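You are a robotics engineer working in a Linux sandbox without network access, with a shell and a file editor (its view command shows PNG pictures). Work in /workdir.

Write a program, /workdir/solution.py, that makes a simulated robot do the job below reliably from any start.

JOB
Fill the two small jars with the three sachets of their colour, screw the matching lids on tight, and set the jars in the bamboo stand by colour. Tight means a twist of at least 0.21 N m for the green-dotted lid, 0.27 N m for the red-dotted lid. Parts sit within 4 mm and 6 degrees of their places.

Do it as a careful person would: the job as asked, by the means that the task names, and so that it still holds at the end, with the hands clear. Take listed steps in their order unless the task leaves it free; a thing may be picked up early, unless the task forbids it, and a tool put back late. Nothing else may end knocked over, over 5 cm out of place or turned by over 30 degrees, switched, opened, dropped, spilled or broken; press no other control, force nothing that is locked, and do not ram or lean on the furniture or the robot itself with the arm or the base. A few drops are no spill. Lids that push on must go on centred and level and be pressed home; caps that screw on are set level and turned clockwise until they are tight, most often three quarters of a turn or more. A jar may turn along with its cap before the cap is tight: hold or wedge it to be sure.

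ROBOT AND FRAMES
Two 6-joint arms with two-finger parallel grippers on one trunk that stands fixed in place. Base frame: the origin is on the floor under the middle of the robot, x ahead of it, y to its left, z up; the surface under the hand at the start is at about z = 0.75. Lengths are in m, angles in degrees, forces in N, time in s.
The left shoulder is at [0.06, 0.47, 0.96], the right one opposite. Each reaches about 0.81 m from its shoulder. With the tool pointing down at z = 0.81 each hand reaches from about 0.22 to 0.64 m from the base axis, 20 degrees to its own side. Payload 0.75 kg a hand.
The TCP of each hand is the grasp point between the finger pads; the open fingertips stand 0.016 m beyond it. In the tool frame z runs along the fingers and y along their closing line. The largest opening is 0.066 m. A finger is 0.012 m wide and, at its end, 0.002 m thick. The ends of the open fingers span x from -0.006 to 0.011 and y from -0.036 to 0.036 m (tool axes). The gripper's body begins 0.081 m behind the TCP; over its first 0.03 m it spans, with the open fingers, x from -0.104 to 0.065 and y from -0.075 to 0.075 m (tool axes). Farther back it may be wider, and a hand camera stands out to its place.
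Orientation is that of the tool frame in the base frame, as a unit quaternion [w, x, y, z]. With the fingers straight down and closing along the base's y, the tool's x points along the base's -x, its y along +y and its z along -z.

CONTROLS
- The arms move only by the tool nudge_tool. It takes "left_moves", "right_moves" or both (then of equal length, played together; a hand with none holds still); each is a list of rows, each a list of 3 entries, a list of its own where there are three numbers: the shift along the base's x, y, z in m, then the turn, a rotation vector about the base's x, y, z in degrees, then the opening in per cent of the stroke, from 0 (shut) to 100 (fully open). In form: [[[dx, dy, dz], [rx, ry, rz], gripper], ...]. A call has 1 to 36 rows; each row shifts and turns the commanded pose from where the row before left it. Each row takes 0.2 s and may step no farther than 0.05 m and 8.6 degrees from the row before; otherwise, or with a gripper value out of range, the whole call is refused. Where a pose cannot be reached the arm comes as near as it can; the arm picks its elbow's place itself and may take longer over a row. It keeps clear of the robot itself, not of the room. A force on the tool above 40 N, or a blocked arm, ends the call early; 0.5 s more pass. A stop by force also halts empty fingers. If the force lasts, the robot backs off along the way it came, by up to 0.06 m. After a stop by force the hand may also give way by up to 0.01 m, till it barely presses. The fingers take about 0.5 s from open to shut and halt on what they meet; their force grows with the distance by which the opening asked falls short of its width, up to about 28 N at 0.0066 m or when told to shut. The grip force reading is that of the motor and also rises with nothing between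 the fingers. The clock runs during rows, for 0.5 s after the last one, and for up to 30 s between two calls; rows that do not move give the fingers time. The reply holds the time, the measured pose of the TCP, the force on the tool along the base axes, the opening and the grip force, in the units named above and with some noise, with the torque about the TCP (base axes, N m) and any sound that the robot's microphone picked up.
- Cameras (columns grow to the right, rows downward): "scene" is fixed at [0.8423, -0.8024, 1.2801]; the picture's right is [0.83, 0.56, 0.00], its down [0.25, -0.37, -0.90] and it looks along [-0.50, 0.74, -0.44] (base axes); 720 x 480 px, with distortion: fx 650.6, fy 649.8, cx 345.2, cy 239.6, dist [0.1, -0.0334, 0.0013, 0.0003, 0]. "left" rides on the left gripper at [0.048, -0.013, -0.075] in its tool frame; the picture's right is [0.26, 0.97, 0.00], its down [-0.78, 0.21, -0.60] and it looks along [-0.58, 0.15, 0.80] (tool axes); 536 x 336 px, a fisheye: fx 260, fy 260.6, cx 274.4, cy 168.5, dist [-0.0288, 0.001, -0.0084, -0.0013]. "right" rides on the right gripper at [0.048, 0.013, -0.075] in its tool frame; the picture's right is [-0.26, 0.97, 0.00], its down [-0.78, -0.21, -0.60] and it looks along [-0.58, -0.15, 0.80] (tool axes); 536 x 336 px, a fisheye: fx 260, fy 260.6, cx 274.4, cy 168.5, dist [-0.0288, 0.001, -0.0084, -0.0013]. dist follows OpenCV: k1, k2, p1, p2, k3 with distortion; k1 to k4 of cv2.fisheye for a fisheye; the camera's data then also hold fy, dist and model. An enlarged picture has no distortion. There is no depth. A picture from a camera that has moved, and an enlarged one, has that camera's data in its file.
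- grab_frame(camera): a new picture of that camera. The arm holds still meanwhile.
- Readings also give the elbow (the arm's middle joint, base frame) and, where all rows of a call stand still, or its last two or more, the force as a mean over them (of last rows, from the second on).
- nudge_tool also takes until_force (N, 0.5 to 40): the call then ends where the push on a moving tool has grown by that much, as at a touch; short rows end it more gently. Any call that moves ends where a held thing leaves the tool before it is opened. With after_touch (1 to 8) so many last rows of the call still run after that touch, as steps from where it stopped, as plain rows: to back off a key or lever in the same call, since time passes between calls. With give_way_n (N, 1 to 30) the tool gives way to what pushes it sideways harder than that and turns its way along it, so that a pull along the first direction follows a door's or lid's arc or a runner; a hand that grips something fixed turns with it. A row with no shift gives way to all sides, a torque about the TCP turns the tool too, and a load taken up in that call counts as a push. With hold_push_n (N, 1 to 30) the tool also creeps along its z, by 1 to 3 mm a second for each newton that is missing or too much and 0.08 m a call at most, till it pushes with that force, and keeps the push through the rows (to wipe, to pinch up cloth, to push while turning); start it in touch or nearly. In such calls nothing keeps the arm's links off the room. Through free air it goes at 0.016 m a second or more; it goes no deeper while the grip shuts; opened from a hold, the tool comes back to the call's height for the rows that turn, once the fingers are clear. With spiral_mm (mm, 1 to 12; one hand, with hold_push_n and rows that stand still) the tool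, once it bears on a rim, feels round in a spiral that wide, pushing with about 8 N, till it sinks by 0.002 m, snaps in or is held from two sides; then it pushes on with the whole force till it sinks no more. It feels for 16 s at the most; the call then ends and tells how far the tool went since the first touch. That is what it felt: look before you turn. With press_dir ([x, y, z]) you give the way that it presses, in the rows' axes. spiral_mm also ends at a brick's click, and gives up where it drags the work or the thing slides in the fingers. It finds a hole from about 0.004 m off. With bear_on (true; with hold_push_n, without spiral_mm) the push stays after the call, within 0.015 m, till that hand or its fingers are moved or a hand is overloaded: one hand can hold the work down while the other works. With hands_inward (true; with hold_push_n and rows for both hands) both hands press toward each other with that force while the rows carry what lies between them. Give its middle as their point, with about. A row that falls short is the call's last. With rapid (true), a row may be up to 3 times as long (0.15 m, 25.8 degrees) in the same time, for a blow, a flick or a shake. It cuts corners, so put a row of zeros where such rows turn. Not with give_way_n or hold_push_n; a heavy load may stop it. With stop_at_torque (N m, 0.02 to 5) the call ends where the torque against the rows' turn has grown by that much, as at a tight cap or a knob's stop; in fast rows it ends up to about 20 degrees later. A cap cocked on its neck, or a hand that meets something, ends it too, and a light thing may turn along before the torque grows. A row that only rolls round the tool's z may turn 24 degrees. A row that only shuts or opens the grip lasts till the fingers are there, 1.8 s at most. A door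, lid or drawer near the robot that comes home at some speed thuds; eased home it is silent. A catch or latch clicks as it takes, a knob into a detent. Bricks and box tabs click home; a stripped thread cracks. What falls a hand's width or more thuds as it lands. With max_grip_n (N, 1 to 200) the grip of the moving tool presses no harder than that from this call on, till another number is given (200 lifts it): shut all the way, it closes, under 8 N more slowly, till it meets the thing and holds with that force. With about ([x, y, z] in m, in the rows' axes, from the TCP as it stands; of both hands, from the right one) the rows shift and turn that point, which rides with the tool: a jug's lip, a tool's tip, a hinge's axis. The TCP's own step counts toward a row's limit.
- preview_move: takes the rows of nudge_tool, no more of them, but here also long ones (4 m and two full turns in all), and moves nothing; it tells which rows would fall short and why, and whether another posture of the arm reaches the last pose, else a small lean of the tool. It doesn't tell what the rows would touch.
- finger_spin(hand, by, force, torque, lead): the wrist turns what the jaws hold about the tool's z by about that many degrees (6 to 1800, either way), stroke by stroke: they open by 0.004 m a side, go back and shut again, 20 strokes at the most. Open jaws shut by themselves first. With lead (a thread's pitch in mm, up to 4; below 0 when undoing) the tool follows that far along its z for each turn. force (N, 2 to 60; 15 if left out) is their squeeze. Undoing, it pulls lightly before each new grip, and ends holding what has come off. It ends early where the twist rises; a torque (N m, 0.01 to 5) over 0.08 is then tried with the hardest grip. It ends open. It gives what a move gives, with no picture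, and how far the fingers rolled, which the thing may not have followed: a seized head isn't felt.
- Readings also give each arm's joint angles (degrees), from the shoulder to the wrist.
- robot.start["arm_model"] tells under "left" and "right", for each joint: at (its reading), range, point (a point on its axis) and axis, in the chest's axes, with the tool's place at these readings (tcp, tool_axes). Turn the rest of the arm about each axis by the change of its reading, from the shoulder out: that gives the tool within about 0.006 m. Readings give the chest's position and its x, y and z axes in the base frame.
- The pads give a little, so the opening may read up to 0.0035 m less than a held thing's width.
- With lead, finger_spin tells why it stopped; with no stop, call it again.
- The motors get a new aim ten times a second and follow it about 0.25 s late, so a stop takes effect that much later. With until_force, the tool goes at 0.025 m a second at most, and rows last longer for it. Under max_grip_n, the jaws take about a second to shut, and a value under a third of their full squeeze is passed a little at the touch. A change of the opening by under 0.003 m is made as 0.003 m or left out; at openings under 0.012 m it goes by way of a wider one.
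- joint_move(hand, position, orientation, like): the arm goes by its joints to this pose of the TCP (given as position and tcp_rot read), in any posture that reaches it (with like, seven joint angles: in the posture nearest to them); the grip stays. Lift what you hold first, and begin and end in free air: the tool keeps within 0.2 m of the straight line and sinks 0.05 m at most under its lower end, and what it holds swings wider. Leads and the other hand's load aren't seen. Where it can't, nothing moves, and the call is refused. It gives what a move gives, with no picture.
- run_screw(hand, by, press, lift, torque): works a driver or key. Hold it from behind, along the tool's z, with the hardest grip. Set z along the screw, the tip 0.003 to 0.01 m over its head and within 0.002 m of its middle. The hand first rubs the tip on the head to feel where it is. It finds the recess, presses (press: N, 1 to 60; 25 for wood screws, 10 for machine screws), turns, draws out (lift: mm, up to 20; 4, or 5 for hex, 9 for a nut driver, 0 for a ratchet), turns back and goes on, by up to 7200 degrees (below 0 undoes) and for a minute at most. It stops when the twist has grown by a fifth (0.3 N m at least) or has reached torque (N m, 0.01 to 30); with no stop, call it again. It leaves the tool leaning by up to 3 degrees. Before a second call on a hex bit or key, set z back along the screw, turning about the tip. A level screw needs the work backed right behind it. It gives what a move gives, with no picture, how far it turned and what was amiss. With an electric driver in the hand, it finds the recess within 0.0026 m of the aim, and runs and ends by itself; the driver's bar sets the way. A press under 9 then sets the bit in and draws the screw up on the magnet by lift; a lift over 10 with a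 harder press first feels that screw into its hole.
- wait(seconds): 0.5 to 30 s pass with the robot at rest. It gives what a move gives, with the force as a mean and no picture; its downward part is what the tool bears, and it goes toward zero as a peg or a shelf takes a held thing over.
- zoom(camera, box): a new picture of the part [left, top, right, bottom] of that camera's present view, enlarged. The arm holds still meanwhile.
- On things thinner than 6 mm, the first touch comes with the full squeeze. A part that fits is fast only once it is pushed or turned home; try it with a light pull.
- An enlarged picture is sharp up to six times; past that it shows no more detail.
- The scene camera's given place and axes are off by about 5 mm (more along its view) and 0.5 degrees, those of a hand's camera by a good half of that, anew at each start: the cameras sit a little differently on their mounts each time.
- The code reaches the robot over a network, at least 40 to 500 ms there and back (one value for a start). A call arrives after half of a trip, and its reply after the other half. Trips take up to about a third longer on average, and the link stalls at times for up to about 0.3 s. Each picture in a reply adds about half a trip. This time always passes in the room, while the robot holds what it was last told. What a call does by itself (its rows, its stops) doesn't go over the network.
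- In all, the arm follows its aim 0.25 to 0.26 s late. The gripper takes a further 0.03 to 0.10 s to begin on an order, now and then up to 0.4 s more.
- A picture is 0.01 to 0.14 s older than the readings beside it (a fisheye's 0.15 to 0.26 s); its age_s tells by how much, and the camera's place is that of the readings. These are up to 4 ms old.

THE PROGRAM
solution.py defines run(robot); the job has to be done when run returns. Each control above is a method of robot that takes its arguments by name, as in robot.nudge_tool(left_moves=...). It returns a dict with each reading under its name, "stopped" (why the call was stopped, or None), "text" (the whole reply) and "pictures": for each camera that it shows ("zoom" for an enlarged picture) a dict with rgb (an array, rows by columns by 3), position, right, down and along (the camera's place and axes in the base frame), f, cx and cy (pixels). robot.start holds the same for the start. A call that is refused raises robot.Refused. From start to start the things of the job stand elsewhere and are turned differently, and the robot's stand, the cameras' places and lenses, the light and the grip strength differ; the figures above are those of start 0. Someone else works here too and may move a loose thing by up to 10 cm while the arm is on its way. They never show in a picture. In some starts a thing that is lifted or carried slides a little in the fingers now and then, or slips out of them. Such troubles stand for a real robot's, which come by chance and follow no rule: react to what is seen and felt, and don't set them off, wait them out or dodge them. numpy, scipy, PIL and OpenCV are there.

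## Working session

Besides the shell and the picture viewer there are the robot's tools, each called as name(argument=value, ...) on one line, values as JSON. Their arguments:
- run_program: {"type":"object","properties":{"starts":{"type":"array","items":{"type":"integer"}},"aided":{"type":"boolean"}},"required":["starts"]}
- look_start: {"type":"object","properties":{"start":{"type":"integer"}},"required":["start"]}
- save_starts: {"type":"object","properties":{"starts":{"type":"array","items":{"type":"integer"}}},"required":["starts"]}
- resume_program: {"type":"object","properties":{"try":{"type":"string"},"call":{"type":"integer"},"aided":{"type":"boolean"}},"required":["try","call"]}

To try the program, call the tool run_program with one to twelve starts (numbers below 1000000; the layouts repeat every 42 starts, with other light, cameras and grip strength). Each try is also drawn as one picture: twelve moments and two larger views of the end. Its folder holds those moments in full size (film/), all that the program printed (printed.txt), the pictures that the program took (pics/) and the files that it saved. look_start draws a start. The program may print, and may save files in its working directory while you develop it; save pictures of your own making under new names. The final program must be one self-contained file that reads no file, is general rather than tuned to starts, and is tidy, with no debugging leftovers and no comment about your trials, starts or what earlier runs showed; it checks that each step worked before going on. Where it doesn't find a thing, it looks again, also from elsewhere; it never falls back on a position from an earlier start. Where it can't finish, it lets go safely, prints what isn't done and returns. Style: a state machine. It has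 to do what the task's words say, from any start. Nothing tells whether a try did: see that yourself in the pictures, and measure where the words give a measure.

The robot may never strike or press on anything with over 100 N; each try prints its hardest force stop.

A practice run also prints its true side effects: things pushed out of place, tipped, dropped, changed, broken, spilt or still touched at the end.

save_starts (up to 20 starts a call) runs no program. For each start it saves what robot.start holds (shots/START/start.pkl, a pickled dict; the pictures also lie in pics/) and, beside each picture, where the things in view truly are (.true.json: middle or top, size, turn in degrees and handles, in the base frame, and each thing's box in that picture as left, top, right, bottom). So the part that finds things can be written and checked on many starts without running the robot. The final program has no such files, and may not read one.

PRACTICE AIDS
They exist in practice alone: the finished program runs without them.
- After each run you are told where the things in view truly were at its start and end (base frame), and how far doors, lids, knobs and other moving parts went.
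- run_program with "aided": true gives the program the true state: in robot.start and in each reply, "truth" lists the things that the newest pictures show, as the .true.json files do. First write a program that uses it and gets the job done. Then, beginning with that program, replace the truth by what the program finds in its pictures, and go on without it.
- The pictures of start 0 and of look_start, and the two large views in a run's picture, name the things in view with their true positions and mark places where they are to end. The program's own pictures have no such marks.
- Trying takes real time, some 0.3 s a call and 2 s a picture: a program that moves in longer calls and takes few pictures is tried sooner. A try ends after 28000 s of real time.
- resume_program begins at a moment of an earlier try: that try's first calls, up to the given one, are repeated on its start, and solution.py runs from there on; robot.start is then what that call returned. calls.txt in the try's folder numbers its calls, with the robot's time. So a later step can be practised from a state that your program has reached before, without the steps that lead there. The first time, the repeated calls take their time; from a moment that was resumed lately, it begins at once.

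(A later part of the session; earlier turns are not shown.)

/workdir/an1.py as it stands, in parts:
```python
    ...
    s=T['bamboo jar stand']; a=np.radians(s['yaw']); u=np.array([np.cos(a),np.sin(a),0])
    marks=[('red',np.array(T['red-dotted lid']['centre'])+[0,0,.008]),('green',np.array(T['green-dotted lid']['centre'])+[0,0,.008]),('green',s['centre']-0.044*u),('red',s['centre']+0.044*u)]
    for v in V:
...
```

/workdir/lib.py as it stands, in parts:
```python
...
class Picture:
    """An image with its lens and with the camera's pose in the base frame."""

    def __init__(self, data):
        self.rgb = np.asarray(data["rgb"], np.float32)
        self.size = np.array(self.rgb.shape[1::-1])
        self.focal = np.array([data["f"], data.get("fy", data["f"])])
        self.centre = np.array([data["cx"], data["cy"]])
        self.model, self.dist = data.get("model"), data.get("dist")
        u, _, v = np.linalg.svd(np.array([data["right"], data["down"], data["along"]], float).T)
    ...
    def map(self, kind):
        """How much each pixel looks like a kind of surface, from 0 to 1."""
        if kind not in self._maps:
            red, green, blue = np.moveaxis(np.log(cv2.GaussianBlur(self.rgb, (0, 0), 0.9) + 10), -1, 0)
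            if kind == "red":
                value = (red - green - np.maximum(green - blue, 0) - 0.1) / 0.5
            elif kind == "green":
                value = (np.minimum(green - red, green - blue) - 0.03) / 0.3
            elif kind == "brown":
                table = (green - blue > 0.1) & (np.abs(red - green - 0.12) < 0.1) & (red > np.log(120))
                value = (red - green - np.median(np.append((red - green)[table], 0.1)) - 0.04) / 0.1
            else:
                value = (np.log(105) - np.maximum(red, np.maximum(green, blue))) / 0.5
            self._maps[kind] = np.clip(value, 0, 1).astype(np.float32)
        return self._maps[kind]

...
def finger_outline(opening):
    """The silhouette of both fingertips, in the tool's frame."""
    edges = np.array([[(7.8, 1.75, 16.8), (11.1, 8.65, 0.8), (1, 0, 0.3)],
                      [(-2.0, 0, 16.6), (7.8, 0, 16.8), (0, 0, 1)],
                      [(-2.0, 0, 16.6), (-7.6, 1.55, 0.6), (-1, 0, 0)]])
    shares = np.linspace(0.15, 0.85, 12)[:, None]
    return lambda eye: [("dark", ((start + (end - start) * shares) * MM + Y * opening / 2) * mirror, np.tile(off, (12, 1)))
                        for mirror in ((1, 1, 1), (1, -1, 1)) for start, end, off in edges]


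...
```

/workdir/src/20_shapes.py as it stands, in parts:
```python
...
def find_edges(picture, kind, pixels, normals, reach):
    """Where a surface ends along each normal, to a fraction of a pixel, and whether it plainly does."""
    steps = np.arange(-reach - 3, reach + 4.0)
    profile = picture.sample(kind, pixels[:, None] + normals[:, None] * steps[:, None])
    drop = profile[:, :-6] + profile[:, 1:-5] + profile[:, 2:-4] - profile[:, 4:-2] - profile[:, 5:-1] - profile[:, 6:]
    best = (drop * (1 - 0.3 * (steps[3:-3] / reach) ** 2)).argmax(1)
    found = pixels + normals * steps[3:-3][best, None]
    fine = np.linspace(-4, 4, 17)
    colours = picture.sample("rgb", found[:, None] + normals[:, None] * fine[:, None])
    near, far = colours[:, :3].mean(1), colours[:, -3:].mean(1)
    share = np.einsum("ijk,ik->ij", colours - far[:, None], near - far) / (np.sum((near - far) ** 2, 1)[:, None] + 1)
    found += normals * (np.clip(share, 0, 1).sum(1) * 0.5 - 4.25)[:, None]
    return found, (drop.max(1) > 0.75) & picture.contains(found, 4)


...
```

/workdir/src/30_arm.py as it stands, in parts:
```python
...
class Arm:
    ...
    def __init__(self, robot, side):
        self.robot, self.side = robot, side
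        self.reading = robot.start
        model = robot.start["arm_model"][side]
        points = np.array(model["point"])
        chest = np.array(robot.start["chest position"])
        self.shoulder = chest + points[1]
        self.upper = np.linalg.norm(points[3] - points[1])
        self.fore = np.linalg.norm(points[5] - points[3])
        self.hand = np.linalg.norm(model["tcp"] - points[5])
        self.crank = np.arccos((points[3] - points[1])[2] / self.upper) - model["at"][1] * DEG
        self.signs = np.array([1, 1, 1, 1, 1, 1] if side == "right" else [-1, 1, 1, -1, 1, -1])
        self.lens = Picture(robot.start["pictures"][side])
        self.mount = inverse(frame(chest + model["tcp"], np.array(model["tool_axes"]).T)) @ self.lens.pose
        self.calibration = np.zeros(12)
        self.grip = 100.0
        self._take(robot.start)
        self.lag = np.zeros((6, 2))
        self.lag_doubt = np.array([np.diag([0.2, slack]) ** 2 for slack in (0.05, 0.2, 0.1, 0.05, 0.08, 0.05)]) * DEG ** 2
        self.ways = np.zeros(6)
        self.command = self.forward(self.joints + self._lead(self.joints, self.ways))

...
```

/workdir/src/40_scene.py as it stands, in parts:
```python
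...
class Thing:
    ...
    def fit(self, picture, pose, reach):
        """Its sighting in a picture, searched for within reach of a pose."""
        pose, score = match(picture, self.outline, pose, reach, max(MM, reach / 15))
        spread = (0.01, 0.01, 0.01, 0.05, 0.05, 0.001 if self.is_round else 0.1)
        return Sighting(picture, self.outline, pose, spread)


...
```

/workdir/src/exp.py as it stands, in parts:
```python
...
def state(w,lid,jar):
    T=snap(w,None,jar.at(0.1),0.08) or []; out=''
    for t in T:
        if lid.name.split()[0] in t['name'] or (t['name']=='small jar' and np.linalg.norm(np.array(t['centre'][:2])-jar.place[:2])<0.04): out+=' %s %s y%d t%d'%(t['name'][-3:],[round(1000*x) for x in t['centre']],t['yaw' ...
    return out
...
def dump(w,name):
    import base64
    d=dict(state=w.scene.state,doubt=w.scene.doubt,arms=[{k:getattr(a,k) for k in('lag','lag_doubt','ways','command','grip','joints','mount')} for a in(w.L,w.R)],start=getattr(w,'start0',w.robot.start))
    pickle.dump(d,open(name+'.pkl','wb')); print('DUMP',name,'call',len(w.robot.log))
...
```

```bash
cd /workdir && rm src/20_shapes.py src/30_arm.py src/40_scene.py && mv src/exp.py old/ && cat > src/00_base.py <<'E'
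"""Fill two jars with tea sachets, screw their lids on tight and set them in the bamboo stand.

The right hand carries the jars and turns the lids. The left hand brings the sachets and steadies each
jar while its lid is turned. The things are found with the hand cameras, and the same sightings correct
the arms' readings. Lengths are in metres, angles in radians and poses are 4 x 4 matrices.
"""
import functools
import heapq
import itertools

import cv2
import numpy as np
from scipy.spatial import ConvexHull

DEG = np.pi / 180
MM = 0.001
X, Y, Z = np.eye(3)
COLOURS = ("green", "red")
TABLE = 0.75
STROKE = 0.066


class Trouble(Exception):
    """A step did not work out."""


def require(condition, complaint):
    if not condition:
        raise Trouble(complaint)


# ---------------------------------------------------------------- geometry

def length(v):
    return np.linalg.norm(v, axis=-1)


def unit(v):
    return v / np.maximum(length(v), 1e-12)[..., None]


def rot(vector):
    return cv2.Rodrigues(np.asarray(vector, float))[0]


def rotvec(matrix):
    skew = np.array([matrix[2, 1] - matrix[1, 2], matrix[0, 2] - matrix[2, 0], matrix[1, 0] - matrix[0, 1]]) / 2
    angle = np.arctan2(length(skew), (np.trace(matrix) - 1) / 2)
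    return unit(skew) * angle if angle < 3 else cv2.Rodrigues(np.ascontiguousarray(matrix))[0].ravel()


def frame(position=(0, 0, 0), axes=np.eye(3)):
    pose = np.eye(4)
    pose[:3, :3], pose[:3, 3] = axes, position
    return pose


def turn(vector):
    return frame(axes=rot(vector))


def twist(six):
    return frame(six[:3], rot(six[3:]))


def inverse(pose):
    return frame(-pose[:3, :3].T @ pose[:3, 3], pose[:3, :3].T)


def apply(pose, points):
    return np.asarray(points) @ pose[:3, :3].T + pose[:3, 3]


def shifted(pose, shift):
    return frame(pose[:3, 3] + shift, pose[:3, :3])


def difference(to, start):
    """Shift and turn, along the base axes, that lead from one pose to another."""
    return np.r_[to[:3, 3] - start[:3, 3], rotvec(to[:3, :3] @ start[:3, :3].T)]


def stepped(pose, step):
    return frame(pose[:3, 3] + step[:3], rot(step[3:]) @ pose[:3, :3])


def eased(count):
    """Shares of a way, in steps that are shorter at both ends."""
    shares = np.arange(1, count + 1) / count
    return shares - 0.4 * np.sin(2 * np.pi * shares) / (2 * np.pi)


def wrap(angle, period=2 * np.pi):
    return (angle + period / 2) % period - period / 2


def heading(vector):
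    return np.arctan2(vector[1], vector[0])


def level(angle):
    return np.array([np.cos(angle), np.sin(angle), 0])


def tilt(pose):
    return np.arccos(np.clip(pose[2, 2], -1, 1))


def apart(pose, other):
    """The distance between two poses as seen from above."""
    return length(pose[:2, 3] - other[:2, 3])


def on_table(xy, yaw=0.0):
    return frame((xy[0], xy[1], TABLE), rot(Z * yaw))


def tool_axes(yaw, pitch=0.0):
    """Fingers down and the camera facing yaw, then swung up that way by pitch."""
    return rot(Z * yaw) @ rot(-Y * pitch) @ np.diag([-1.0, 1, -1])


def backed(tool, distance=0.045):
    return tool @ frame(-Z * distance)


def ring(count):
    angles = (np.arange(count) + 0.5) * 2 * np.pi / count
    return np.stack([np.cos(angles), np.sin(angles), np.zeros(count)], 1)


def grid(*lines):
    return np.array(list(itertools.product(*lines)), float)


def box(low, high):
    return grid(*zip(low, high))


def cylinder(radius, height):
    return np.concatenate([ring(16) * radius * 1.02 + Z * z for z in (0, height)])


class Body:
    """A shape made of convex parts, each given by its corners. With a pose it makes a solid."""

    def __init__(self, *parts):
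        self.planes, points = [], []
        for corners in parts:
            hull = ConvexHull(corners)
            self.planes.append(np.unique(hull.equations.round(5), axis=0))
            for face in hull.simplices:
                for a, b in itertools.combinations(corners[np.sort(face)], 2):
                    points.append(np.linspace(a, b, min(int(length(a - b) / 0.02), 12) + 2))
        self.points = np.unique(np.concatenate(points).round(4), axis=0)
        self.middle = (self.points.min(0) + self.points.max(0)) / 2
        self.radius = length(self.points - self.middle).max()

    def distance(self, points):
        return np.min([(points @ planes[:, :3].T + planes[:, 3]).max(-1) for planes in self.planes], axis=0)

    def hides(self, eye, points):
        """Which of the points lie behind it as seen from the eye."""
        hidden = np.zeros(len(points), bool)
        for planes in self.planes:
            rates = (points - eye) @ planes[:, :3].T + 1e-12
            shares = -(planes[:, :3] @ eye + planes[:, 3]) / rates
            enter, leave = np.where(rates < 0, shares, -9).max(1), np.where(rates > 0, shares, 9).min(1)
            hidden |= (0 < enter) & (enter < np.minimum(leave, 0.99))
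        return hidden


def gap(solid, other, enough=0.05):
    """The distance between two solids, roughly so beyond enough."""
    (body, pose), (other_body, other_pose) = solid, other
    relative = inverse(other_pose) @ pose
    rough = other_body.distance(apply(relative, body.middle)) - body.radius
    if rough > enough:
        return rough
    return min(other_body.distance(apply(relative, body.points)).min(),
               body.distance(apply(inverse(relative), other_body.points)).min())


# ---------------------------------------------------------------- choosing among options

UNFIT = 1000.0


def crowding(margin):
    """The cost of a margin: none from 25 mm up, and prohibitive under 2 mm."""
    return max(0.025 / margin - 1, 0.0) if margin > 2 * MM else UNFIT


def cheapest(options, costs):
    """The option with the least sum of costs, and that sum. costs(option) yields them one by one."""
    queue = [(0.0, number, costs(option), option) for number, option in enumerate(options)]
    while queue and queue[0][0] < UNFIT:
        total, number, rest, option = heapq.heappop(queue)
        cost = next(rest, None)
        if cost is None:
            return option, total
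        heapq.heappush(queue, (total + cost, number, rest, option))
    return None, UNFIT


E
cat > src/10_picture.py <<'E'
# ---------------------------------------------------------------- pictures

class Picture:
    """An image with its lens and with the camera's pose in the base frame."""

    def __init__(self, data):
        self.rgb = np.asarray(data["rgb"], np.float32)
        self.size = np.array(self.rgb.shape[1::-1])
        self.focal = np.array([data["f"], data.get("fy", data["f"])])
        self.centre = np.array([data["cx"], data["cy"]])
        self.fisheye = data["dist"] if data.get("model") == "fisheye" else None
        u, _, v = np.linalg.svd(np.array([data["right"], data["down"], data["along"]], float).T)
        self.pose = frame(data["position"], u @ v)
        self.joints = None
        self._maps = {}

    @property
    def eye(self):
        return self.pose[:3, 3]

    def _radius(self, angle):
        """How far from the picture's centre a ray at this angle falls, in focal lengths."""
        if self.fisheye is None:
            return np.tan(angle)
        return angle * np.polyval([*self.fisheye[::-1], 1], angle ** 2)

    def pixels(self, points):
        local = (np.asarray(points) - self.eye) @ self.pose[:3, :3]
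        aside = length(local[..., :2]) + 1e-12
        radius = self._radius(np.minimum(np.arctan2(aside, local[..., 2]), 1.4))
        return local[..., :2] * (radius / aside)[..., None] * self.focal + self.centre

    def on_plane(self, pixel, height):
        """Where the ray through a pixel meets the level plane at this height above the table."""
        aside = (pixel - self.centre) / self.focal
        angles = np.linspace(0, 1.4, 300)
        angle = np.interp(length(aside), self._radius(angles), angles)
        ray = self.pose[:3, :3] @ np.r_[unit(aside) * np.sin(angle), np.cos(angle)]
        return self.eye + ray * (TABLE + height - self.eye[2]) / min(ray[2], -0.02)

    def contains(self, pixels, margin=4):
        return np.all((pixels >= margin) & (pixels <= self.size - 1 - margin), axis=-1)

    def map(self, kind):
        """How much each pixel looks like a kind of surface, from 0 to 1."""
        if kind not in self._maps:
            red, green, blue = np.moveaxis(np.log(cv2.GaussianBlur(self.rgb, (0, 0), 0.9) + 10), -1, 0)
            if kind == "red":
                value = (red - green - np.maximum(green - blue, 0) - 0.1) / 0.5
            elif kind == "green":
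                value = (np.minimum(green - red, green - blue) - 0.03) / 0.3
            elif kind == "brown":
                table = (green - blue > 0.1) & (np.abs(red - green - 0.12) < 0.1) & (red > np.log(120))
                value = (red - green - np.median(np.append((red - green)[table], 0.1)) - 0.04) / 0.1
            else:
                value = (np.log(105) - np.maximum(red, np.maximum(green, blue))) / 0.5
            self._maps[kind] = np.clip(value, 0, 1).astype(np.float32)
        return self._maps[kind]

    def sample(self, kind, pixels):
        image = self.rgb if kind == "rgb" else self.map(kind)
        flat = np.asarray(pixels, np.float32).reshape(-1, 2)
        values = cv2.remap(image, np.resize(flat, (-(-len(flat) // 512), 512, 2)), None, cv2.INTER_LINEAR)
        return values.reshape((-1,) + image.shape[2:])[:len(flat)].reshape(np.shape(pixels)[:-1] + image.shape[2:])

    def patches(self, kind, height, least=25):
        """Where the larger patches of a kind of surface lie, if they are at this height and near the robot."""
        _, _, stats, middles = cv2.connectedComponentsWithStats((self.map(kind) > 0.5).astype(np.uint8))
        points = [self.on_plane(middle, height) for middle in middles[1:][stats[1:, cv2.CC_STAT_AREA] >= least]]
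        return [point for point in points if 0.15 < point[0] < 0.85 and abs(point[1]) < 0.8]

    def edges(self, kind, pixels, normals, reach):
        """Where a surface ends along each normal, to a fraction of a pixel, and whether it plainly does."""
        steps = np.arange(-reach - 3, reach + 4.0)
        p = self.sample(kind, pixels[:, None] + normals[:, None] * steps[:, None])
        drop = p[:, :-6] + p[:, 1:-5] + p[:, 2:-4] - p[:, 4:-2] - p[:, 5:-1] - p[:, 6:]
        best = (drop * (1 - 0.3 * (steps[3:-3] / reach) ** 2)).argmax(1)
        found = pixels + normals * steps[3:-3][best, None]
        colours = self.sample("rgb", found[:, None] + normals[:, None] * np.linspace(-4, 4, 17)[:, None])
        near, far = colours[:, :3].mean(1), colours[:, -3:].mean(1)
        share = np.einsum("ijk,ik->ij", colours - far[:, None], near - far) / (length(near - far)[:, None] ** 2 + 1)
        found += normals * (np.clip(share, 0, 1).sum(1) * 0.5 - 4.25)[:, None]
        return found, (drop.max(1) > 0.75) & self.contains(found)

    def match(self, thing, pose, reach):
        """Slide a thing's outline over the table round a pose. Gives the best score, up to 1, and its pose."""
        step = max(MM, reach / 10)
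        line = np.arange(-reach, reach + step / 2, step)
        shifts = grid(line, line, [0])[:, None]
        scores = [np.zeros((len(shifts), 1))]
        for kind, points, outward in thing.outline(apply(inverse(pose), self.eye)):
            if len(points):
                inside, outside = (self.sample(kind, self.pixels(apply(pose, (points + outward * off)[::2]) + shifts))
                                   for off in (-1.2 * step, 1.2 * step))
                scores.append(inside - outside)
        scores = np.concatenate(scores, 1).mean(1)
        return scores.max(), shifted(pose, shifts[scores.argmax(), 0])


class Sighting:
    """A thing's pose fitted to its edges in one picture. cover is the share of them that fit."""

    def __init__(self, picture, thing, pose, in_view, reaches=(10, 5, 3)):
        self.picture, self.pose, self.cover = picture, pose, 0.0
        prior = 1 / np.array([0.01, 0.01, 0.01, 0.05, 0.05, 0.001 if thing.is_round else 0.1]) ** 2
        for reach in reaches:
            points, found, normals, total = self._edges(thing, in_view, reach)
            if len(points) < 14:
                self.cover = 0.0
                return
            start = self.pose

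            def misses(step):
                return np.sum((picture.pixels(apply(start @ twist(step), points)) - found) * normals, 1)

            step, scale = np.zeros(6), max(reach / 5, 0.5)
            for looseness in (4, 3, 2, 1, 1, 1, 1):
                miss = misses(step)
                slopes = np.stack([(misses(step + d) - miss) / 1e-5 for d in np.eye(6) * 1e-5], 1)
                weights = 1 / (scale ** 2 + (miss / looseness) ** 2)
                self.information = slopes.T @ (slopes * weights[:, None]) + np.diag(prior)
                drift = difference(inverse(pose) @ start @ twist(step), frame())
                step -= np.linalg.solve(self.information, slopes.T @ (miss * weights) + prior * drift)
            self.pose = start @ twist(step)
            self.cover = np.sum(np.abs(misses(step)) < 1.2) / total

    def _edges(self, thing, in_view, reach):
        picture, rows, total = self.picture, [np.zeros((0, 7))], 0
        for kind, points, outward in thing.outline(apply(inverse(self.pose), picture.eye)):
            if len(points) < 3:
                continue
            pixels = picture.pixels(apply(self.pose, points))
            away = picture.pixels(apply(self.pose, points + outward * MM)) - pixels
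            ahead, behind = np.roll(pixels, -1, 0) - pixels, pixels - np.roll(pixels, 1, 0)
            lengths = length([ahead, behind])
            along = np.where((lengths[0] < lengths[1])[:, None], ahead, behind)
            along = np.where((lengths.max(0) < 1.3 * lengths.min(0))[:, None], ahead + behind, along)
            normals = unit(along[:, ::-1] * [1, -1])
            normals *= np.sign(np.sum(normals * away, 1))[:, None]
            found, plain = picture.edges(kind, pixels, normals, reach)
            visible = in_view(apply(self.pose, points))
            rows.append(np.concatenate([points, found, normals], 1)[plain & visible])
            total += visible.sum()
        rows = np.concatenate(rows)
        return rows[:, :3], rows[:, 3:5], rows[:, 5:], total


E
cat > src/20_arm.py <<'E'
# ---------------------------------------------------------------- arms

@functools.lru_cache(maxsize=None)
def hand_body(opening_mm):
    """Fingers, rail, cameras, motor and wrist, in the tool's frame."""
    half = opening_mm / 2
    finger = np.concatenate([grid((-2, 8), (half, half + 2), [17]), grid((-22, 28), (half + 4, half + 22), (-40, -68))])
    parts = (finger, finger * (1, -1, 1), box((-30, -75, -95), (35, 75, -68)), box((35, -30, -92), (65, 30, -72)),
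             box((-110, -24, -135), (17, 24, -92)), box((-35, -35, -230), (35, 35, -95)))
    return Body(*(part * MM for part in parts))


class Arm:
    """One arm with its camera. Its poses are true ones: the readings, corrected by its calibration."""

    LOW = np.array([-172, -101, 4, -172, -102, -172]) * DEG
    HIGH = np.array([172, 68, 175, 172, 123, 172]) * DEG
    LEAST_STEP = np.array([0.05, 0.05, 0.07, 0.15, 0.12, 0.25]) * DEG
    FOREARM = Body(box((-0.02, -0.04, -0.04), (0.3, 0.04, 0.04)))
    holder = None

    def __init__(self, robot, side, pair):
        self.robot, self.side, self.pair = robot, side, pair
        model = robot.start["arm_model"][side]
        points, chest = np.array(model["point"]), np.array(robot.start["chest position"])
        self.shoulder = chest + points[1]
        self.upper, self.fore, self.hand = length(np.diff([*points[1::2], model["tcp"]], axis=0))
        self.crank = np.arccos((points[3] - points[1])[2] / self.upper) - model["at"][1] * DEG
        self.signs = np.array([1, 1, 1, 1, 1, 1] if side == "right" else [-1, 1, 1, -1, 1, -1])
        self.lens = Picture(robot.start["pictures"][side])
        self.mount = inverse(frame(chest + model["tcp"], np.array(model["tool_axes"]).T)) @ self.lens.pose
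        self.errors, self.slots = np.zeros(12), None
        self.grip = 100.0
        self.lag = np.zeros((6, 2))
        self.lag_doubt = np.array([np.diag([0, slack * DEG]) ** 2 for slack in (0.05, 0.2, 0.1, 0.05, 0.08, 0.05)])
        self._read(robot.start)
        self._restart(self._lead(self.joints, 0))

    # -- kinematics

    def links(self, q):
        """The poses of the forearm and of the tool at these joint angles."""
        waist = rot(Z * q[0])
        elbow = self.shoulder + waist @ rot(Y * (q[1] + self.crank)) @ Z * self.upper
        forearm = waist @ rot(Y * (q[1] + q[2] - np.pi / 2))
        hand = forearm @ rot(X * q[3]) @ rot(Y * q[4]) @ rot(X * q[5])
        tcp = elbow + forearm[:, 0] * self.fore + hand[:, 0] * self.hand
        return frame(elbow, forearm), frame(tcp, hand @ rot(Y * np.pi / 2))

    def forward(self, q):
        return self.links(q)[1]

    def solve(self, tool, near=None):
        """The joint angles for a tool pose, stretched toward it if it is too far."""
        to_wrist = tool[:3, 3] - tool[:3, 2] * self.hand - self.shoulder
        span, upper, fore = length(to_wrist), self.upper, self.fore
        lift = np.arccos(np.clip((upper ** 2 + span ** 2 - fore ** 2) / (2 * upper * span), -1, 1))
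        bend = np.arccos(np.clip((span ** 2 - upper ** 2 - fore ** 2) / (2 * upper * fore), -1, 1))
        q = np.zeros(6)
        q[:3] = heading(to_wrist), np.arctan2(length(to_wrist[:2]), to_wrist[2]) - lift - self.crank, bend + self.crank
        m = (rot(Z * q[0]) @ rot(Y * (q[1] + q[2] - np.pi / 2))).T @ tool[:3, :3] @ rot(-Y * np.pi / 2)
        q[3:] = np.arctan2(m[1, 0], -m[2, 0]), np.arccos(np.clip(m[0, 0], -1, 1)), np.arctan2(m[0, 1], m[0, 2])
        if abs(wrap(q[3] - (0 if near is None else near[3]))) > np.pi / 2:
            q[3:] = wrap(q[3] + np.pi), -q[4], wrap(q[5] + np.pi)
        return q if near is None else near + wrap(q - near)

    def tool_at(self, q):
        return self.forward(q + self.errors[:6])

    def camera_at(self, q):
        return self.tool_at(q) @ self.mount @ twist(self.errors[6:])

    def joints_for(self, tool, near=None):
        return self.solve(tool, near) - self.errors[:6]

    def bearing(self, point):
        return heading(point - self.shoulder)

    def strain(self, q):
        """The cost of coming near the arm's full stretch or a joint's limit."""
        stretch = (self.upper + self.fore) * (1 - np.cos((q[2] - self.crank) / 2))
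        return crowding(stretch) + crowding(0.3 * min((q - self.LOW).min(), (self.HIGH - q).min()))

    def solids(self, q, opening=None):
        forearm, tool = self.links(q + self.errors[:6])
        return [(hand_body(round((self.opening if opening is None else opening) / MM)), tool), (self.FOREARM, forearm)]

    # -- readings

    @property
    def pose(self):
        return self.tool_at(self.joints)

    @property
    def opening(self):
        return self.reading[self.side + "_opening"]

    @property
    def torque(self):
        return np.array(self.reading[self.side + "_wrist_torque"])

    def _read(self, reply):
        self.reading = reply
        w, *v = reply[self.side + "_tcp_rot"]
        tool = frame(reply[self.side + "_position"], rot(unit(np.array(v)) * 2 * np.arctan2(length(v), w)))
        angles = np.delete(reply[self.side + "_joint angles"], 2) * DEG * self.signs
        self.joints = self.solve(tool, angles) if abs(angles[4]) > 10 * DEG and angles[2] > 25 * DEG else angles

    # -- motion

    def _lead(self, q, ways):
        """How far the command must lead each joint: against its weight, and against friction on its way."""
        upper, fore, hand = np.sin(q[1] + self.crank), np.sin(q[1] + q[2]), np.sin(q[1] + q[2] + q[4])
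        sag = np.array([0, 1.04 * upper + 0.71 * fore + 0.4 * hand, 0.05 * fore + 0.32 * hand, 0, 0.24 * hand, 0])
        slack = np.array([0.16, 0.86 + 0.45 * upper, 0.4 + 0.11 * upper, 0.08, 0.22, 0.15])
        return (ways * slack - sag) * DEG + self.lag[:, 0] + ways * self.lag[:, 1]

    def _learn_lag(self, moved, ways, misses):
        """Correct the lead of each joint that was to move by how far it has missed its goal."""
        self.lag_doubt[:, 0, 0] += (0.04 * DEG) ** 2 + (0.003 * length(moved)) ** 2
        for j in np.flatnonzero(ways):
            h = np.array([1, ways[j]])
            gain = self.lag_doubt[j] @ h / (h @ self.lag_doubt[j] @ h + (0.12 * DEG) ** 2)
            self.lag[j] += gain * np.clip(misses[j], -DEG, DEG)
            self.lag_doubt[j] -= np.outer(gain, h @ self.lag_doubt[j])

    def _restart(self, lead):
        """At the start and after a stop the command begins anew from about where the tool is."""
        self.lag[:, 0] = 0
        self.lag_doubt[:, 0, 0] += (0.3 * DEG) ** 2
        self.command = self.forward(self.joints + lead)

    def send(self, poses, **options):
        """Command poses as they are."""
        rows = []
        for pose in poses:
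            step = difference(pose, self.command)
            count = int(max(length(step[:3]) / 0.049, length(step[3:]) / (8.4 * DEG))) + 1
            shift, spin = np.round(step[:3] / count, 4), np.round(step[3:] / count / DEG, 1)
            rows += [[shift.tolist(), spin.tolist(), self.grip]] * count
            self.command = stepped(self.command, np.r_[shift, spin * DEG] * count)
        for first in range(0, len(rows), 36):
            reply = self.robot.nudge_tool(**{self.side + "_moves": rows[first:first + 36]}, **options)
            for arm in self.pair:
                arm._read(reply)
            short = [name for name in reply if "out of reach" in name]
            if reply["stopped"] or short:
                self._restart(0 if reply["stopped"] else self._lead(self.joints, 0))
                raise Trouble(f"the {self.side} arm was stopped: {reply['stopped'] or reply[short[0]]}")

    def at_rest(self, q):
        """The command that just bears the arm's weight, so that it doesn't creep on."""
        return self.forward(q + self._lead(q, 0))

    def follow(self, path, touching=False):
        """Lead the arm through a list of joint angles, one a row, making up for the joints' lag."""
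        before = q = self.joints
        ways, poses = np.zeros(6), []
        for goal in path + path[-1:] * 2:
            moving = np.abs(goal - q) > self.LEAST_STEP
            ways, q = np.where(moving, np.sign(goal - q), ways), np.where(moving, goal, q)
            poses.append(self.forward(q + self._lead(q, ways)))
        self.send(poses + [self.at_rest(q)])
        if not touching:
            self._learn_lag(q - before, ways, q - self.joints)

    def line(self, q, goal, speed=0.15):
        """Joint angles, one a row, that take the tool straight to a pose."""
        start, path = self.tool_at(q), [q]
        step = difference(goal, start)
        for share in eased(int(1.4 * max(length(step[:3]) / (0.2 * speed), length(step[3:]) / (7 * DEG))) + 1):
            path.append(self.joints_for(stepped(start, step * share), path[-1]))
        return path[1:]

    def arc(self, q, goal):
        """Joint angles, one a row, that take the tool to a pose by turning all joints evenly."""
        change = self.joints_for(goal) - q
        count = int(np.abs(change * [2, 2, 1.5, 1, 1, 0.8]).max() / (5 * DEG)) + 1
        return [q + change * share for share in eased(count)]

    def move(self, *goals, speed=0.06, touching=False):
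        path = [self.joints]
        for goal in goals:
            path += self.line(path[-1], goal, speed)
        self.follow(path[1:], touching)

    def miss(self, goal):
        step = difference(goal, self.pose)
        return max(length(step[:3]), 0.1 * length(step[3:]))

    def settle(self, goal, within=MM, speed=0.06):
        """Go straight to a pose through free air and trim till it is met that nearly."""
        if self.miss(goal) > 4 * MM:
            self.move(goal, speed=speed)
        for _ in range(8):
            if self.miss(goal) < within:
                return
            self.follow([self.joints + 0.9 * (self.joints_for(goal, self.joints) - self.joints)])
        require(self.miss(goal) < within + 2 * MM, f"the {self.side} hand doesn't get to its aim")

    def set_grip(self, width, force=200):
        self.grip = float(np.clip(100 * width / STROKE, 0, 100))
        self.send([self.command] * 3, max_grip_n=force)

    # -- camera

    def _picture(self, data):
        picture = Picture(data)
        self.joints = picture.joints = self.solve(picture.pose @ inverse(self.mount), self.joints)
        picture.pose = self.camera_at(self.joints)
        return picture

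    def look(self):
        return self._picture(self.robot.grab_frame(camera=self.side)["pictures"][self.side])

    def zoom(self, points):
        """An enlarged picture of these points, as far as the camera has them in view."""
        self.lens.pose = self.camera_at(self.joints)
        pixels = np.clip(self.lens.pixels(points), 0, self.lens.size)
        half = np.clip(np.ptp(pixels, axis=0).max() / 2 + 6, 40, 160)
        middle = np.clip((pixels.min(0) + pixels.max(0)) / 2, half, self.lens.size - half)
        corners = np.clip(np.r_[middle - half, middle + half], 0, np.tile(self.lens.size, 2))
        return self._picture(self.robot.zoom(camera=self.side, box=corners.tolist())["pictures"]["zoom"])


E
cat > src/30_things.py <<'E'
# ---------------------------------------------------------------- things

class Thing:
    """Something whose pose is kept in the frame of its holder: a hand, another thing or (None) the room.

    Its own frame has the origin in the middle of its foot. outline(eye) lists, for an eye in that frame,
    (kind of surface, points on that surface's edge, directions that lead off the surface).
    guesses(picture) lists poses on the table where a picture may show it.
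    """

    body, is_round, least_cover = None, False, 0.6

    def __init__(self, name, colour=None):
        self.name, self.colour = name, colour
        self.holder = self.anchor = self.errors = self.slots = None

    @property
    def found(self):
        return self.anchor is not None

    @property
    def held(self):
        """Its pose in its holder's frame."""
        return self.anchor @ twist(self.errors)

    @property
    def pose(self):
        return self.holder.pose @ self.held if self.holder else self.held

    @property
    def chain(self):
        """Itself, its holder, that one's holder and so on."""
        links = [self]
        while links[-1].holder:
            links.append(links[-1].holder)
        return links

    def at(self, height):
        return apply(self.pose, Z * height)


def box_rim(size, eye):
    """Points and outward directions on the silhouette of a flat box that is seen from above."""
    points, outward, half = [], [], np.array(size) / 2
    for out, along, count in ((X, Y, 24), (Y, X, 40), (-X, Y, 24), (-Y, X, 40)):
        middle = out * half + Z * (0 if (eye - out * half) @ out > 0 else size[2])
        points.append(middle + np.outer(np.linspace(-0.92, 0.92, count), along * half))
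        outward.append(np.tile(out, (count, 1)))
    return np.concatenate(points), np.concatenate(outward)


def block(size, at=np.zeros(3)):
    return (box((-0.5, -0.5, 0), (0.5, 0.5, 1)) * size) + at


class Lid(Thing):
    RADIUS, HEIGHT, DOT_RADIUS, DOT_HEIGHT = 0.030, 0.016, 0.015, 0.0155
    TIGHT = {"green": 0.21, "red": 0.27}
    body, is_round = Body(cylinder(RADIUS, HEIGHT)), True

    def outline(self, eye):
        return [(self.colour, ring(72) * self.DOT_RADIUS + Z * self.DOT_HEIGHT, ring(72))]

    def guesses(self, picture):
        return [on_table(point) for point in picture.patches(self.colour, self.DOT_HEIGHT)]


class Jar(Thing):
    RADIUS, HEIGHT, BAND = 0.0291, 0.134, (0.0627, 0.0907)
    LID_SET, LID_HOME = 0.126, 0.1215
    body, is_round, least_cover = Body(cylinder(RADIUS, HEIGHT)), True, 0.45

    def outline(self, eye):
        """The near half of its coloured band."""
        (low, high), facing = self.BAND, heading(eye)
        half = np.arccos(min(1, self.RADIUS / max(length(eye[:2]), 1e-6)))
        arc = np.array([level(facing + angle) for angle in np.linspace(-0.9, 0.9, 40) * half]) * self.RADIUS
        points, outward = [arc + Z * low, arc + Z * high], [np.tile(-Z, (40, 1)), np.tile(Z, (40, 1))]
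        for side in (level(facing - half), level(facing + half)):
            points.append(side * self.RADIUS + np.outer(np.linspace(low + 3 * MM, high - 3 * MM, 12), Z))
            outward.append(np.tile(side, (12, 1)))
        return [(self.colour, np.concatenate(points), np.concatenate(outward))]

    def guesses(self, picture):
        points = picture.patches(self.colour, np.mean(self.BAND), 60)
        return [on_table(point + level(heading(point - picture.eye)) * 0.015) for point in points]


class Stand(Thing):
    SIZE, WELLS = (0.176, 0.084, 0.024), {"green": X * -0.047, "red": X * 0.047}
    FELT, LIP = (0.026, 0.0065), (0.0305, 0.023)
    body = Body(block(SIZE))

    def well(self, colour):
        return self.pose @ frame(self.WELLS[colour] + Z * self.FELT[1])

    def outline(self, eye):
        """Its rim, and in each well the edge of the felt and the part of the lip that hides it."""
        parts = [("brown", *box_rim(self.SIZE, eye))]
        for colour, centre in self.WELLS.items():
            points, outward = [], []
            for (radius, height), (other_radius, other_height) in ((self.FELT, self.LIP), (self.LIP, self.FELT)):
                edge = centre + ring(60) * radius + Z * height
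                crossing = eye + (edge - eye) * (other_height - eye[2]) / (height - eye[2])
                seen = length((crossing - centre)[:, :2]) < other_radius - MM
                points.append(edge[seen])
                outward.append(ring(60)[seen])
            parts.append((colour, np.concatenate(points), np.concatenate(outward)))
        return parts

    def guesses(self, picture):
        pairs = itertools.product(*(picture.patches(colour, 0.015) for colour in COLOURS))
        return [on_table((green + red) / 2, heading(red - green)) for green, red in pairs
                if 0.075 < length(red - green) < 0.115]


class Rack(Thing):
    PLATE, POCKET = (0.172, 0.084, 0.006), (0.048, 0.018, 0.05)
    PLACES = grid((-0.056, 0, 0.056), (-0.022, 0.022), [0])
    body = Body(block(PLATE), block((0.16, 0.062, POCKET[2])))

    def outline(self, eye):
        """The rim of its plate, as far as the pockets leave it in view."""
        points, outward = box_rim(self.PLATE, eye)
        seen = ~Rack.pockets().hides(eye, points + outward * MM)
        return [("brown", points[seen], outward[seen])]

    @staticmethod
    @functools.lru_cache(maxsize=None)
    def pockets():
        return Body(*(block(np.add(Rack.POCKET, 3 * MM), place) for place in Rack.PLACES))

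    def guesses(self, picture):
        return [on_table(point, yaw) for point in picture.patches("brown", 0.025, 600)
                for yaw in np.arange(-np.pi, 0, 7.5 * DEG)]


class Sachet(Thing):
    SIZE = (0.036, 0.007, 0.120)
    body = Body(block(SIZE))


class Fingertips(Thing):
    EDGES = np.array([[(7.8, 1.75, 16.8), (11.1, 8.65, 0.8), (1, 0, 0.3)],
                      [(-2.0, 0, 16.6), (7.8, 0, 16.8), (0, 0, 1)],
                      [(-2.0, 0, 16.6), (-7.6, 1.55, 0.6), (-1, 0, 0)]])

    def outline(self, eye):
        shares = np.linspace(0.15, 0.85, 12)[:, None]
        return [("dark", ((start + (end - start) * shares) * MM + Y * self.holder.opening / 2) * mirror,
                 np.tile(off, (12, 1))) for mirror in ((1, 1, 1), (1, -1, 1)) for start, end, off in self.EDGES]


E
```

```text
(no output)
```

```bash
cd /workdir && python3 - <<'E'
import re
p='src/00_base.py'; s=open(p).read()
s=s.replace('''def eased(count):''','''def adjoint(pose):
    """The matrix that carries a small shift and turn out of the frame at this pose."""
    matrix = np.kron(np.eye(2), pose[:3, :3])
    matrix[:3, 3:] = np.cross(pose[:3, 3], pose[:3, :3].T).T
    return matrix


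def eased(count):''')
s=s.replace('''def cylinder(''','''def block(size, at=np.zeros(3)):
    return box((-0.5, -0.5, 0), (0.5, 0.5, 1)) * size + at


def cylinder(''')
open(p,'w').write(s)
p='src/30_things.py'; s=open(p).read()
s=s.replace('''def block(size, at=np.zeros(3)):
    return (box((-0.5, -0.5, 0), (0.5, 0.5, 1)) * size) + at


''','')
s=s.replace('''        return self.anchor is not None
''','''        return all(link.anchor is not None for link in self.chain if isinstance(link, Thing))
''')
open(p,'w').write(s)
E
cat > src/40_scene.py <<'E'
# ---------------------------------------------------------------- what is known

class Scene:
    """The things' poses and the errors of the arms' readings, estimated together by a Kalman filter."""

    ARM_SPREAD = np.r_[np.array([1, 0.7, 0.7, 2, 2, 2]) * DEG, [3 * MM] * 3, [0.3 * DEG] * 3]
    VIEW_NOISE = np.r_[[0.4 * MM] * 3, [0.08 * DEG] * 3]
    STANDING = np.r_[0.03, 0.03, 0.3 * MM, 0.05 * DEG, 0.05 * DEG, 0.2]
    GRIPPED = np.r_[2 * MM, 0.3 * MM, 2 * MM, 0.7 * DEG, 3 * DEG, 0.7 * DEG]
    FIXED = np.zeros(6)
    BENCH = (Body(box((-0.2, -0.8, 0.5), (0.16, 0.8, 0.83))), frame())

    def __init__(self, robot):
        self.arms = []
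        self.arms += [Arm(robot, side, self.arms) for side in ("left", "right")]
        self.jars = {colour: Jar(colour + " jar", colour) for colour in COLOURS}
        self.lids = {colour: Lid(colour + "-dotted lid", colour) for colour in COLOURS}
        self.stand, self.rack = Stand("stand"), Rack("rack")
        self.sachets = [Sachet("sachet") for _ in Rack.PLACES]
        self.fingertips = {arm: Fingertips("fingertips") for arm in self.arms}
        self.loose = [self.stand, *self.lids.values(), *self.jars.values(), self.rack]
        self.things = self.loose + self.sachets
        members = self.arms + self.things + list(self.fingertips.values())
        ends = np.cumsum([12 if member in self.arms else 6 for member in members])
        self.state, self.doubt = np.zeros(ends[-1]), np.zeros((ends[-1], ends[-1]))
        for member, first, end in zip(members, np.r_[0, ends], ends):
            member.slots, member.errors = np.arange(first, end), self.state[first:end]
        for arm, tips in self.fingertips.items():
            self.doubt[arm.slots, arm.slots] = self.ARM_SPREAD ** 2
            self.put(tips, arm, frame(), self.FIXED)
        for sachet, place in zip(self.sachets, Rack.PLACES):
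            self.put(sachet, self.rack, frame(place + Z * Rack.PLATE[2]), self.FIXED)
        self.postures = {arm: arm.joints for arm in self.arms}

    # -- bookkeeping

    def put(self, thing, holder, held, spread):
        """Forget where a thing has been seen and expect it at a pose in a holder's frame."""
        thing.holder, thing.anchor, thing.errors[:] = holder, held, 0
        self.doubt[thing.slots] = self.doubt[:, thing.slots] = 0
        self.loosen(thing, spread)

    def loosen(self, thing, spread):
        """Allow for a thing's having shifted. In a hand the spread is one about the TCP."""
        lever = adjoint(inverse(thing.anchor)) if thing.holder in self.arms else np.eye(6)
        self.doubt[np.ix_(thing.slots, thing.slots)] += lever * spread ** 2 @ lever.T

    def put_down(self, thing, pose, height=0.0):
        self.put(thing, None, shifted(on_table(pose[:2, 3], heading(pose[:3, 0])), Z * height), self.STANDING)

    def put_in_hand(self, thing, arm):
        held = inverse(arm.pose) @ thing.pose
        self.put(thing, arm, shifted(held, -Y * held[1, 3]), self.GRIPPED)

    def held_by(self, holder):
        return [thing for thing in self.things if thing.holder is holder]

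    def solids(self, *left_out):
        """All that is known to be in the room, but for some things or arms and whatever they hold."""
        things = [thing for thing in self.things if thing.found and not set(thing.chain) & set(left_out)]
        solids = [(thing.body, thing.pose) for thing in things if not isinstance(thing.holder, Jar) or thing in self.loose]
        return [self.BENCH] + solids + [solid for arm in self.arms if arm not in left_out for solid in arm.solids(arm.joints)]

    # -- seeing

    def view(self, picture, thing=None):
        """A test of which points a picture shows, with nothing but the thing itself in the way."""
        own = thing.pose if thing else None
        blockers = [(body, inverse(pose)) for body, pose in self.solids() if not np.array_equal(pose, own)]

        def in_view(points):
            seen = picture.contains(picture.pixels(points))
            for body, back in blockers:
                seen &= ~body.hides(apply(back, picture.eye), apply(back, points))
            return seen
        return in_view

    def absorb(self, arm, thing, sighting):
        """Take in a sighting, unless it doesn't agree with what is known."""
        for each in self.arms:
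            self.doubt[each.slots[:6], each.slots[:6]] += (0.08 * DEG) ** 2 * np.abs(each.joints - self.postures[each])
            self.postures[each] = each.joints
        slots = np.unique(np.concatenate([link.slots for link in [arm] + thing.chain]))
        back, before = inverse(sighting.pose) @ sighting.picture.pose, self.state.copy()

        def miss(change):
            self.state[slots] = before[slots] + change
            return difference(back @ inverse(arm.camera_at(sighting.picture.joints)) @ thing.pose, frame())

        noise = np.linalg.inv(sighting.information) + adjoint(back) * self.VIEW_NOISE ** 2 @ adjoint(back).T
        noise[5, 5] += thing.is_round
        change = np.zeros_like(before)
        for _ in range(3):
            now = miss(change[slots])
            slopes = np.stack([(miss(change[slots] + d) - now) / 1e-6 for d in np.eye(len(slots)) * 1e-6], 1)
            surprise = slopes @ change[slots] - now
            weight = np.linalg.inv(slopes @ self.doubt[np.ix_(slots, slots)] @ slopes.T + noise)
            gain = self.doubt[:, slots] @ slopes.T @ weight
            change = gain @ surprise
        sighting.oddness = np.sqrt(surprise @ weight @ surprise)
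        agrees = sighting.oddness < 7
        self.state[:] = before + change * agrees
        self.doubt -= gain @ slopes @ self.doubt[slots] * agrees
        self.doubt = (self.doubt + self.doubt.T) / 2
        return agrees

    def shown(self, arm, thing):
        """The points of a thing's outline that a hand's camera should have in view, and their share."""
        arm.lens.pose = arm.camera_at(arm.joints)
        parts = thing.outline(apply(inverse(thing.pose), arm.lens.eye))
        points = apply(thing.pose, np.concatenate([part[1] for part in parts]))
        seen = self.view(arm.lens, thing)(points)
        return points[seen], seen.mean()

    def sight(self, arm, thing, reach=0.008):
        """Measure a thing within reach of where it is expected. Gives the picture if it is there."""
        points, share = self.shown(arm, thing)
        if share < 0.3:
            return None
        picture = arm.zoom((points[:, None] + box([-reach / 2] * 3, [reach / 2] * 3)).reshape(-1, 3))
        sighting = Sighting(picture, thing, picture.match(thing, thing.pose, reach)[1], self.view(picture, thing))
        if sighting.cover < thing.least_cover:
            return None
        if thing.holder is arm:
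            self.loosen(thing, self.GRIPPED / 2)
        if self.absorb(arm, thing, sighting):
            return picture
        doubt = self.doubt.copy()
        self.loosen(thing, self.GRIPPED * 4 if thing.holder in self.arms else self.STANDING)
        if self.absorb(arm, thing, sighting):
            return picture
        self.doubt = doubt
        return None

    def sight_fingertips(self, arm):
        tips = self.fingertips[arm]
        picture = arm.zoom(apply(arm.pose, box((-0.015, -0.048, 0), (0.018, 0.048, 0.022))))
        sighting = Sighting(picture, tips, arm.pose, lambda points: picture.contains(picture.pixels(points)), (30, 10, 4))
        return sighting.cover > 0.7 and self.absorb(arm, tips, sighting)

    def discover(self, arm, picture, thing):
        """Search a wide picture for a thing that stands on the table, and measure it if it is there."""
        others = [other for other in self.loose if other.found and other is not thing and not other.holder]
        guesses = [pose for pose in thing.guesses(picture)
                   if all(other.body.distance(apply(inverse(other.pose), pose[:3, 3] + Z * 0.01)) > 0.01 for other in others)]
        matches = sorted((picture.match(thing, pose, 0.025) for pose in guesses), key=lambda match: -match[0])
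        for score, pose in matches[:2]:
            if score > 0.3:
                self.put_down(thing, pose)
                if self.sight(arm, thing, 0.012):
                    return True
        thing.anchor = None
        return False

    def colour_votes(self, picture, sachet):
        """How much of a sachet's face shows each colour, and how much of that face is in view."""
        toward = unit(apply(inverse(sachet.pose), picture.eye) - Z * 0.08)[1]
        face = grid(np.linspace(-0.012, 0.012, 5), [np.sign(toward) * 3.5 * MM], np.linspace(0.06, 0.104, 12))
        points = apply(sachet.pose, face)
        pixels, seen = picture.pixels(points), self.view(picture, sachet)(points)
        shares = [picture.sample(colour, pixels) > 0.4 for colour in COLOURS] + [seen]
        return np.mean(np.array(shares) & seen, 1) * abs(toward)


E
cat > src/dev.py <<'E'
# ---- development only
import pickle, sys, traceback, time
np.set_printoptions(suppress=True, linewidth=200, precision=1)
class Tap:
    def __init__(s, robot):
        s._r = robot; s.start = robot.start; s.Refused = robot.Refused; s.log = []; s.npic = 3
    def __getattr__(s, name):
        f = getattr(s._r, name)
        def g(**k):
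            r = f(**k)
            s.log.append((name, k, {a: ({c: {x: y for x, y in p.items() if x != 'rgb'} for c, p in b.items()} if a == 'pictures' else b) for a, b in r.items()}))
            return r
        return g
    def save(s):
        pickle.dump(s.log, open('log.pkl', 'wb'))
        pickle.dump({k: v for k, v in s.start.items()}, open('start.pkl', 'wb'))
TAP = None
def N(): return '#%d' % len(TAP.log) if TAP else ''
def dev_run(robot, body):
    import contextlib
    global TAP
    TAP = Tap(robot)
    with open('out.txt', 'w') as f, contextlib.redirect_stdout(f):
        try: body(TAP)
        except BaseException: traceback.print_exc(file=f); print(traceback.format_exc()[-300:], file=sys.stderr)
        finally: TAP.save()
def pz(p): return '%s y%.0f t%.1f' % (p[:3, 3] * 1000 - [0, 0, 750], heading(p[:3, 0]) / DEG, tilt(p) / DEG)
def wrap_method(cls, name):
    def deco(f):
        old = getattr(cls, name)
        setattr(cls, name, lambda self, *a, **k: f(old, self, *a, **k))
    return deco
LAST = {}
@wrap_method(Sighting, '__init__')
def _(old, self, *a, **k):
    old(self, *a, **k); LAST['s'] = self
@wrap_method(Scene, 'sight')
def _(old, self, arm, thing, *a, **k):
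    LAST['s'] = None; before = thing.pose; r = old(self, arm, thing, *a, **k); s = LAST['s']
    if s is not None:
        print('   ', N(), 'sight', arm.side[0], thing.name, 'OK' if r else 'NO', 'cov %.2f odd %.1f' % (s.cover, getattr(s, 'oddness', -1)), 'saw', (s.pose[:3, 3] - before[:3, 3]) * 1000, 'now', pz(thing.pose))
        SEEN.append((len(TAP.log), arm.side, thing.name, before, s.pose, s.picture.pose, bool(r)))
    return r
SEEN = []
@wrap_method(Scene, 'sight_fingertips')
def _(old, self, arm):
    r = old(self, arm); print('   ', N(), 'tips', arm.side, r, '%.2f' % LAST['s'].cover, arm.errors[6:9] * 1000); return r
@wrap_method(Arm, 'settle')
def _(old, self, goal, *a, **k):
    n = len(TAP.log)
    try: old(self, goal, *a, **k)
    finally:
        d = difference(self.pose, goal); print('   ', N(), 'settle', self.side[0], len(TAP.log) - n, 'calls', d[:3] * 1000, d[3:] / DEG, 'q', np.round(self.joints / DEG))
E
```

```text
(no output)
```

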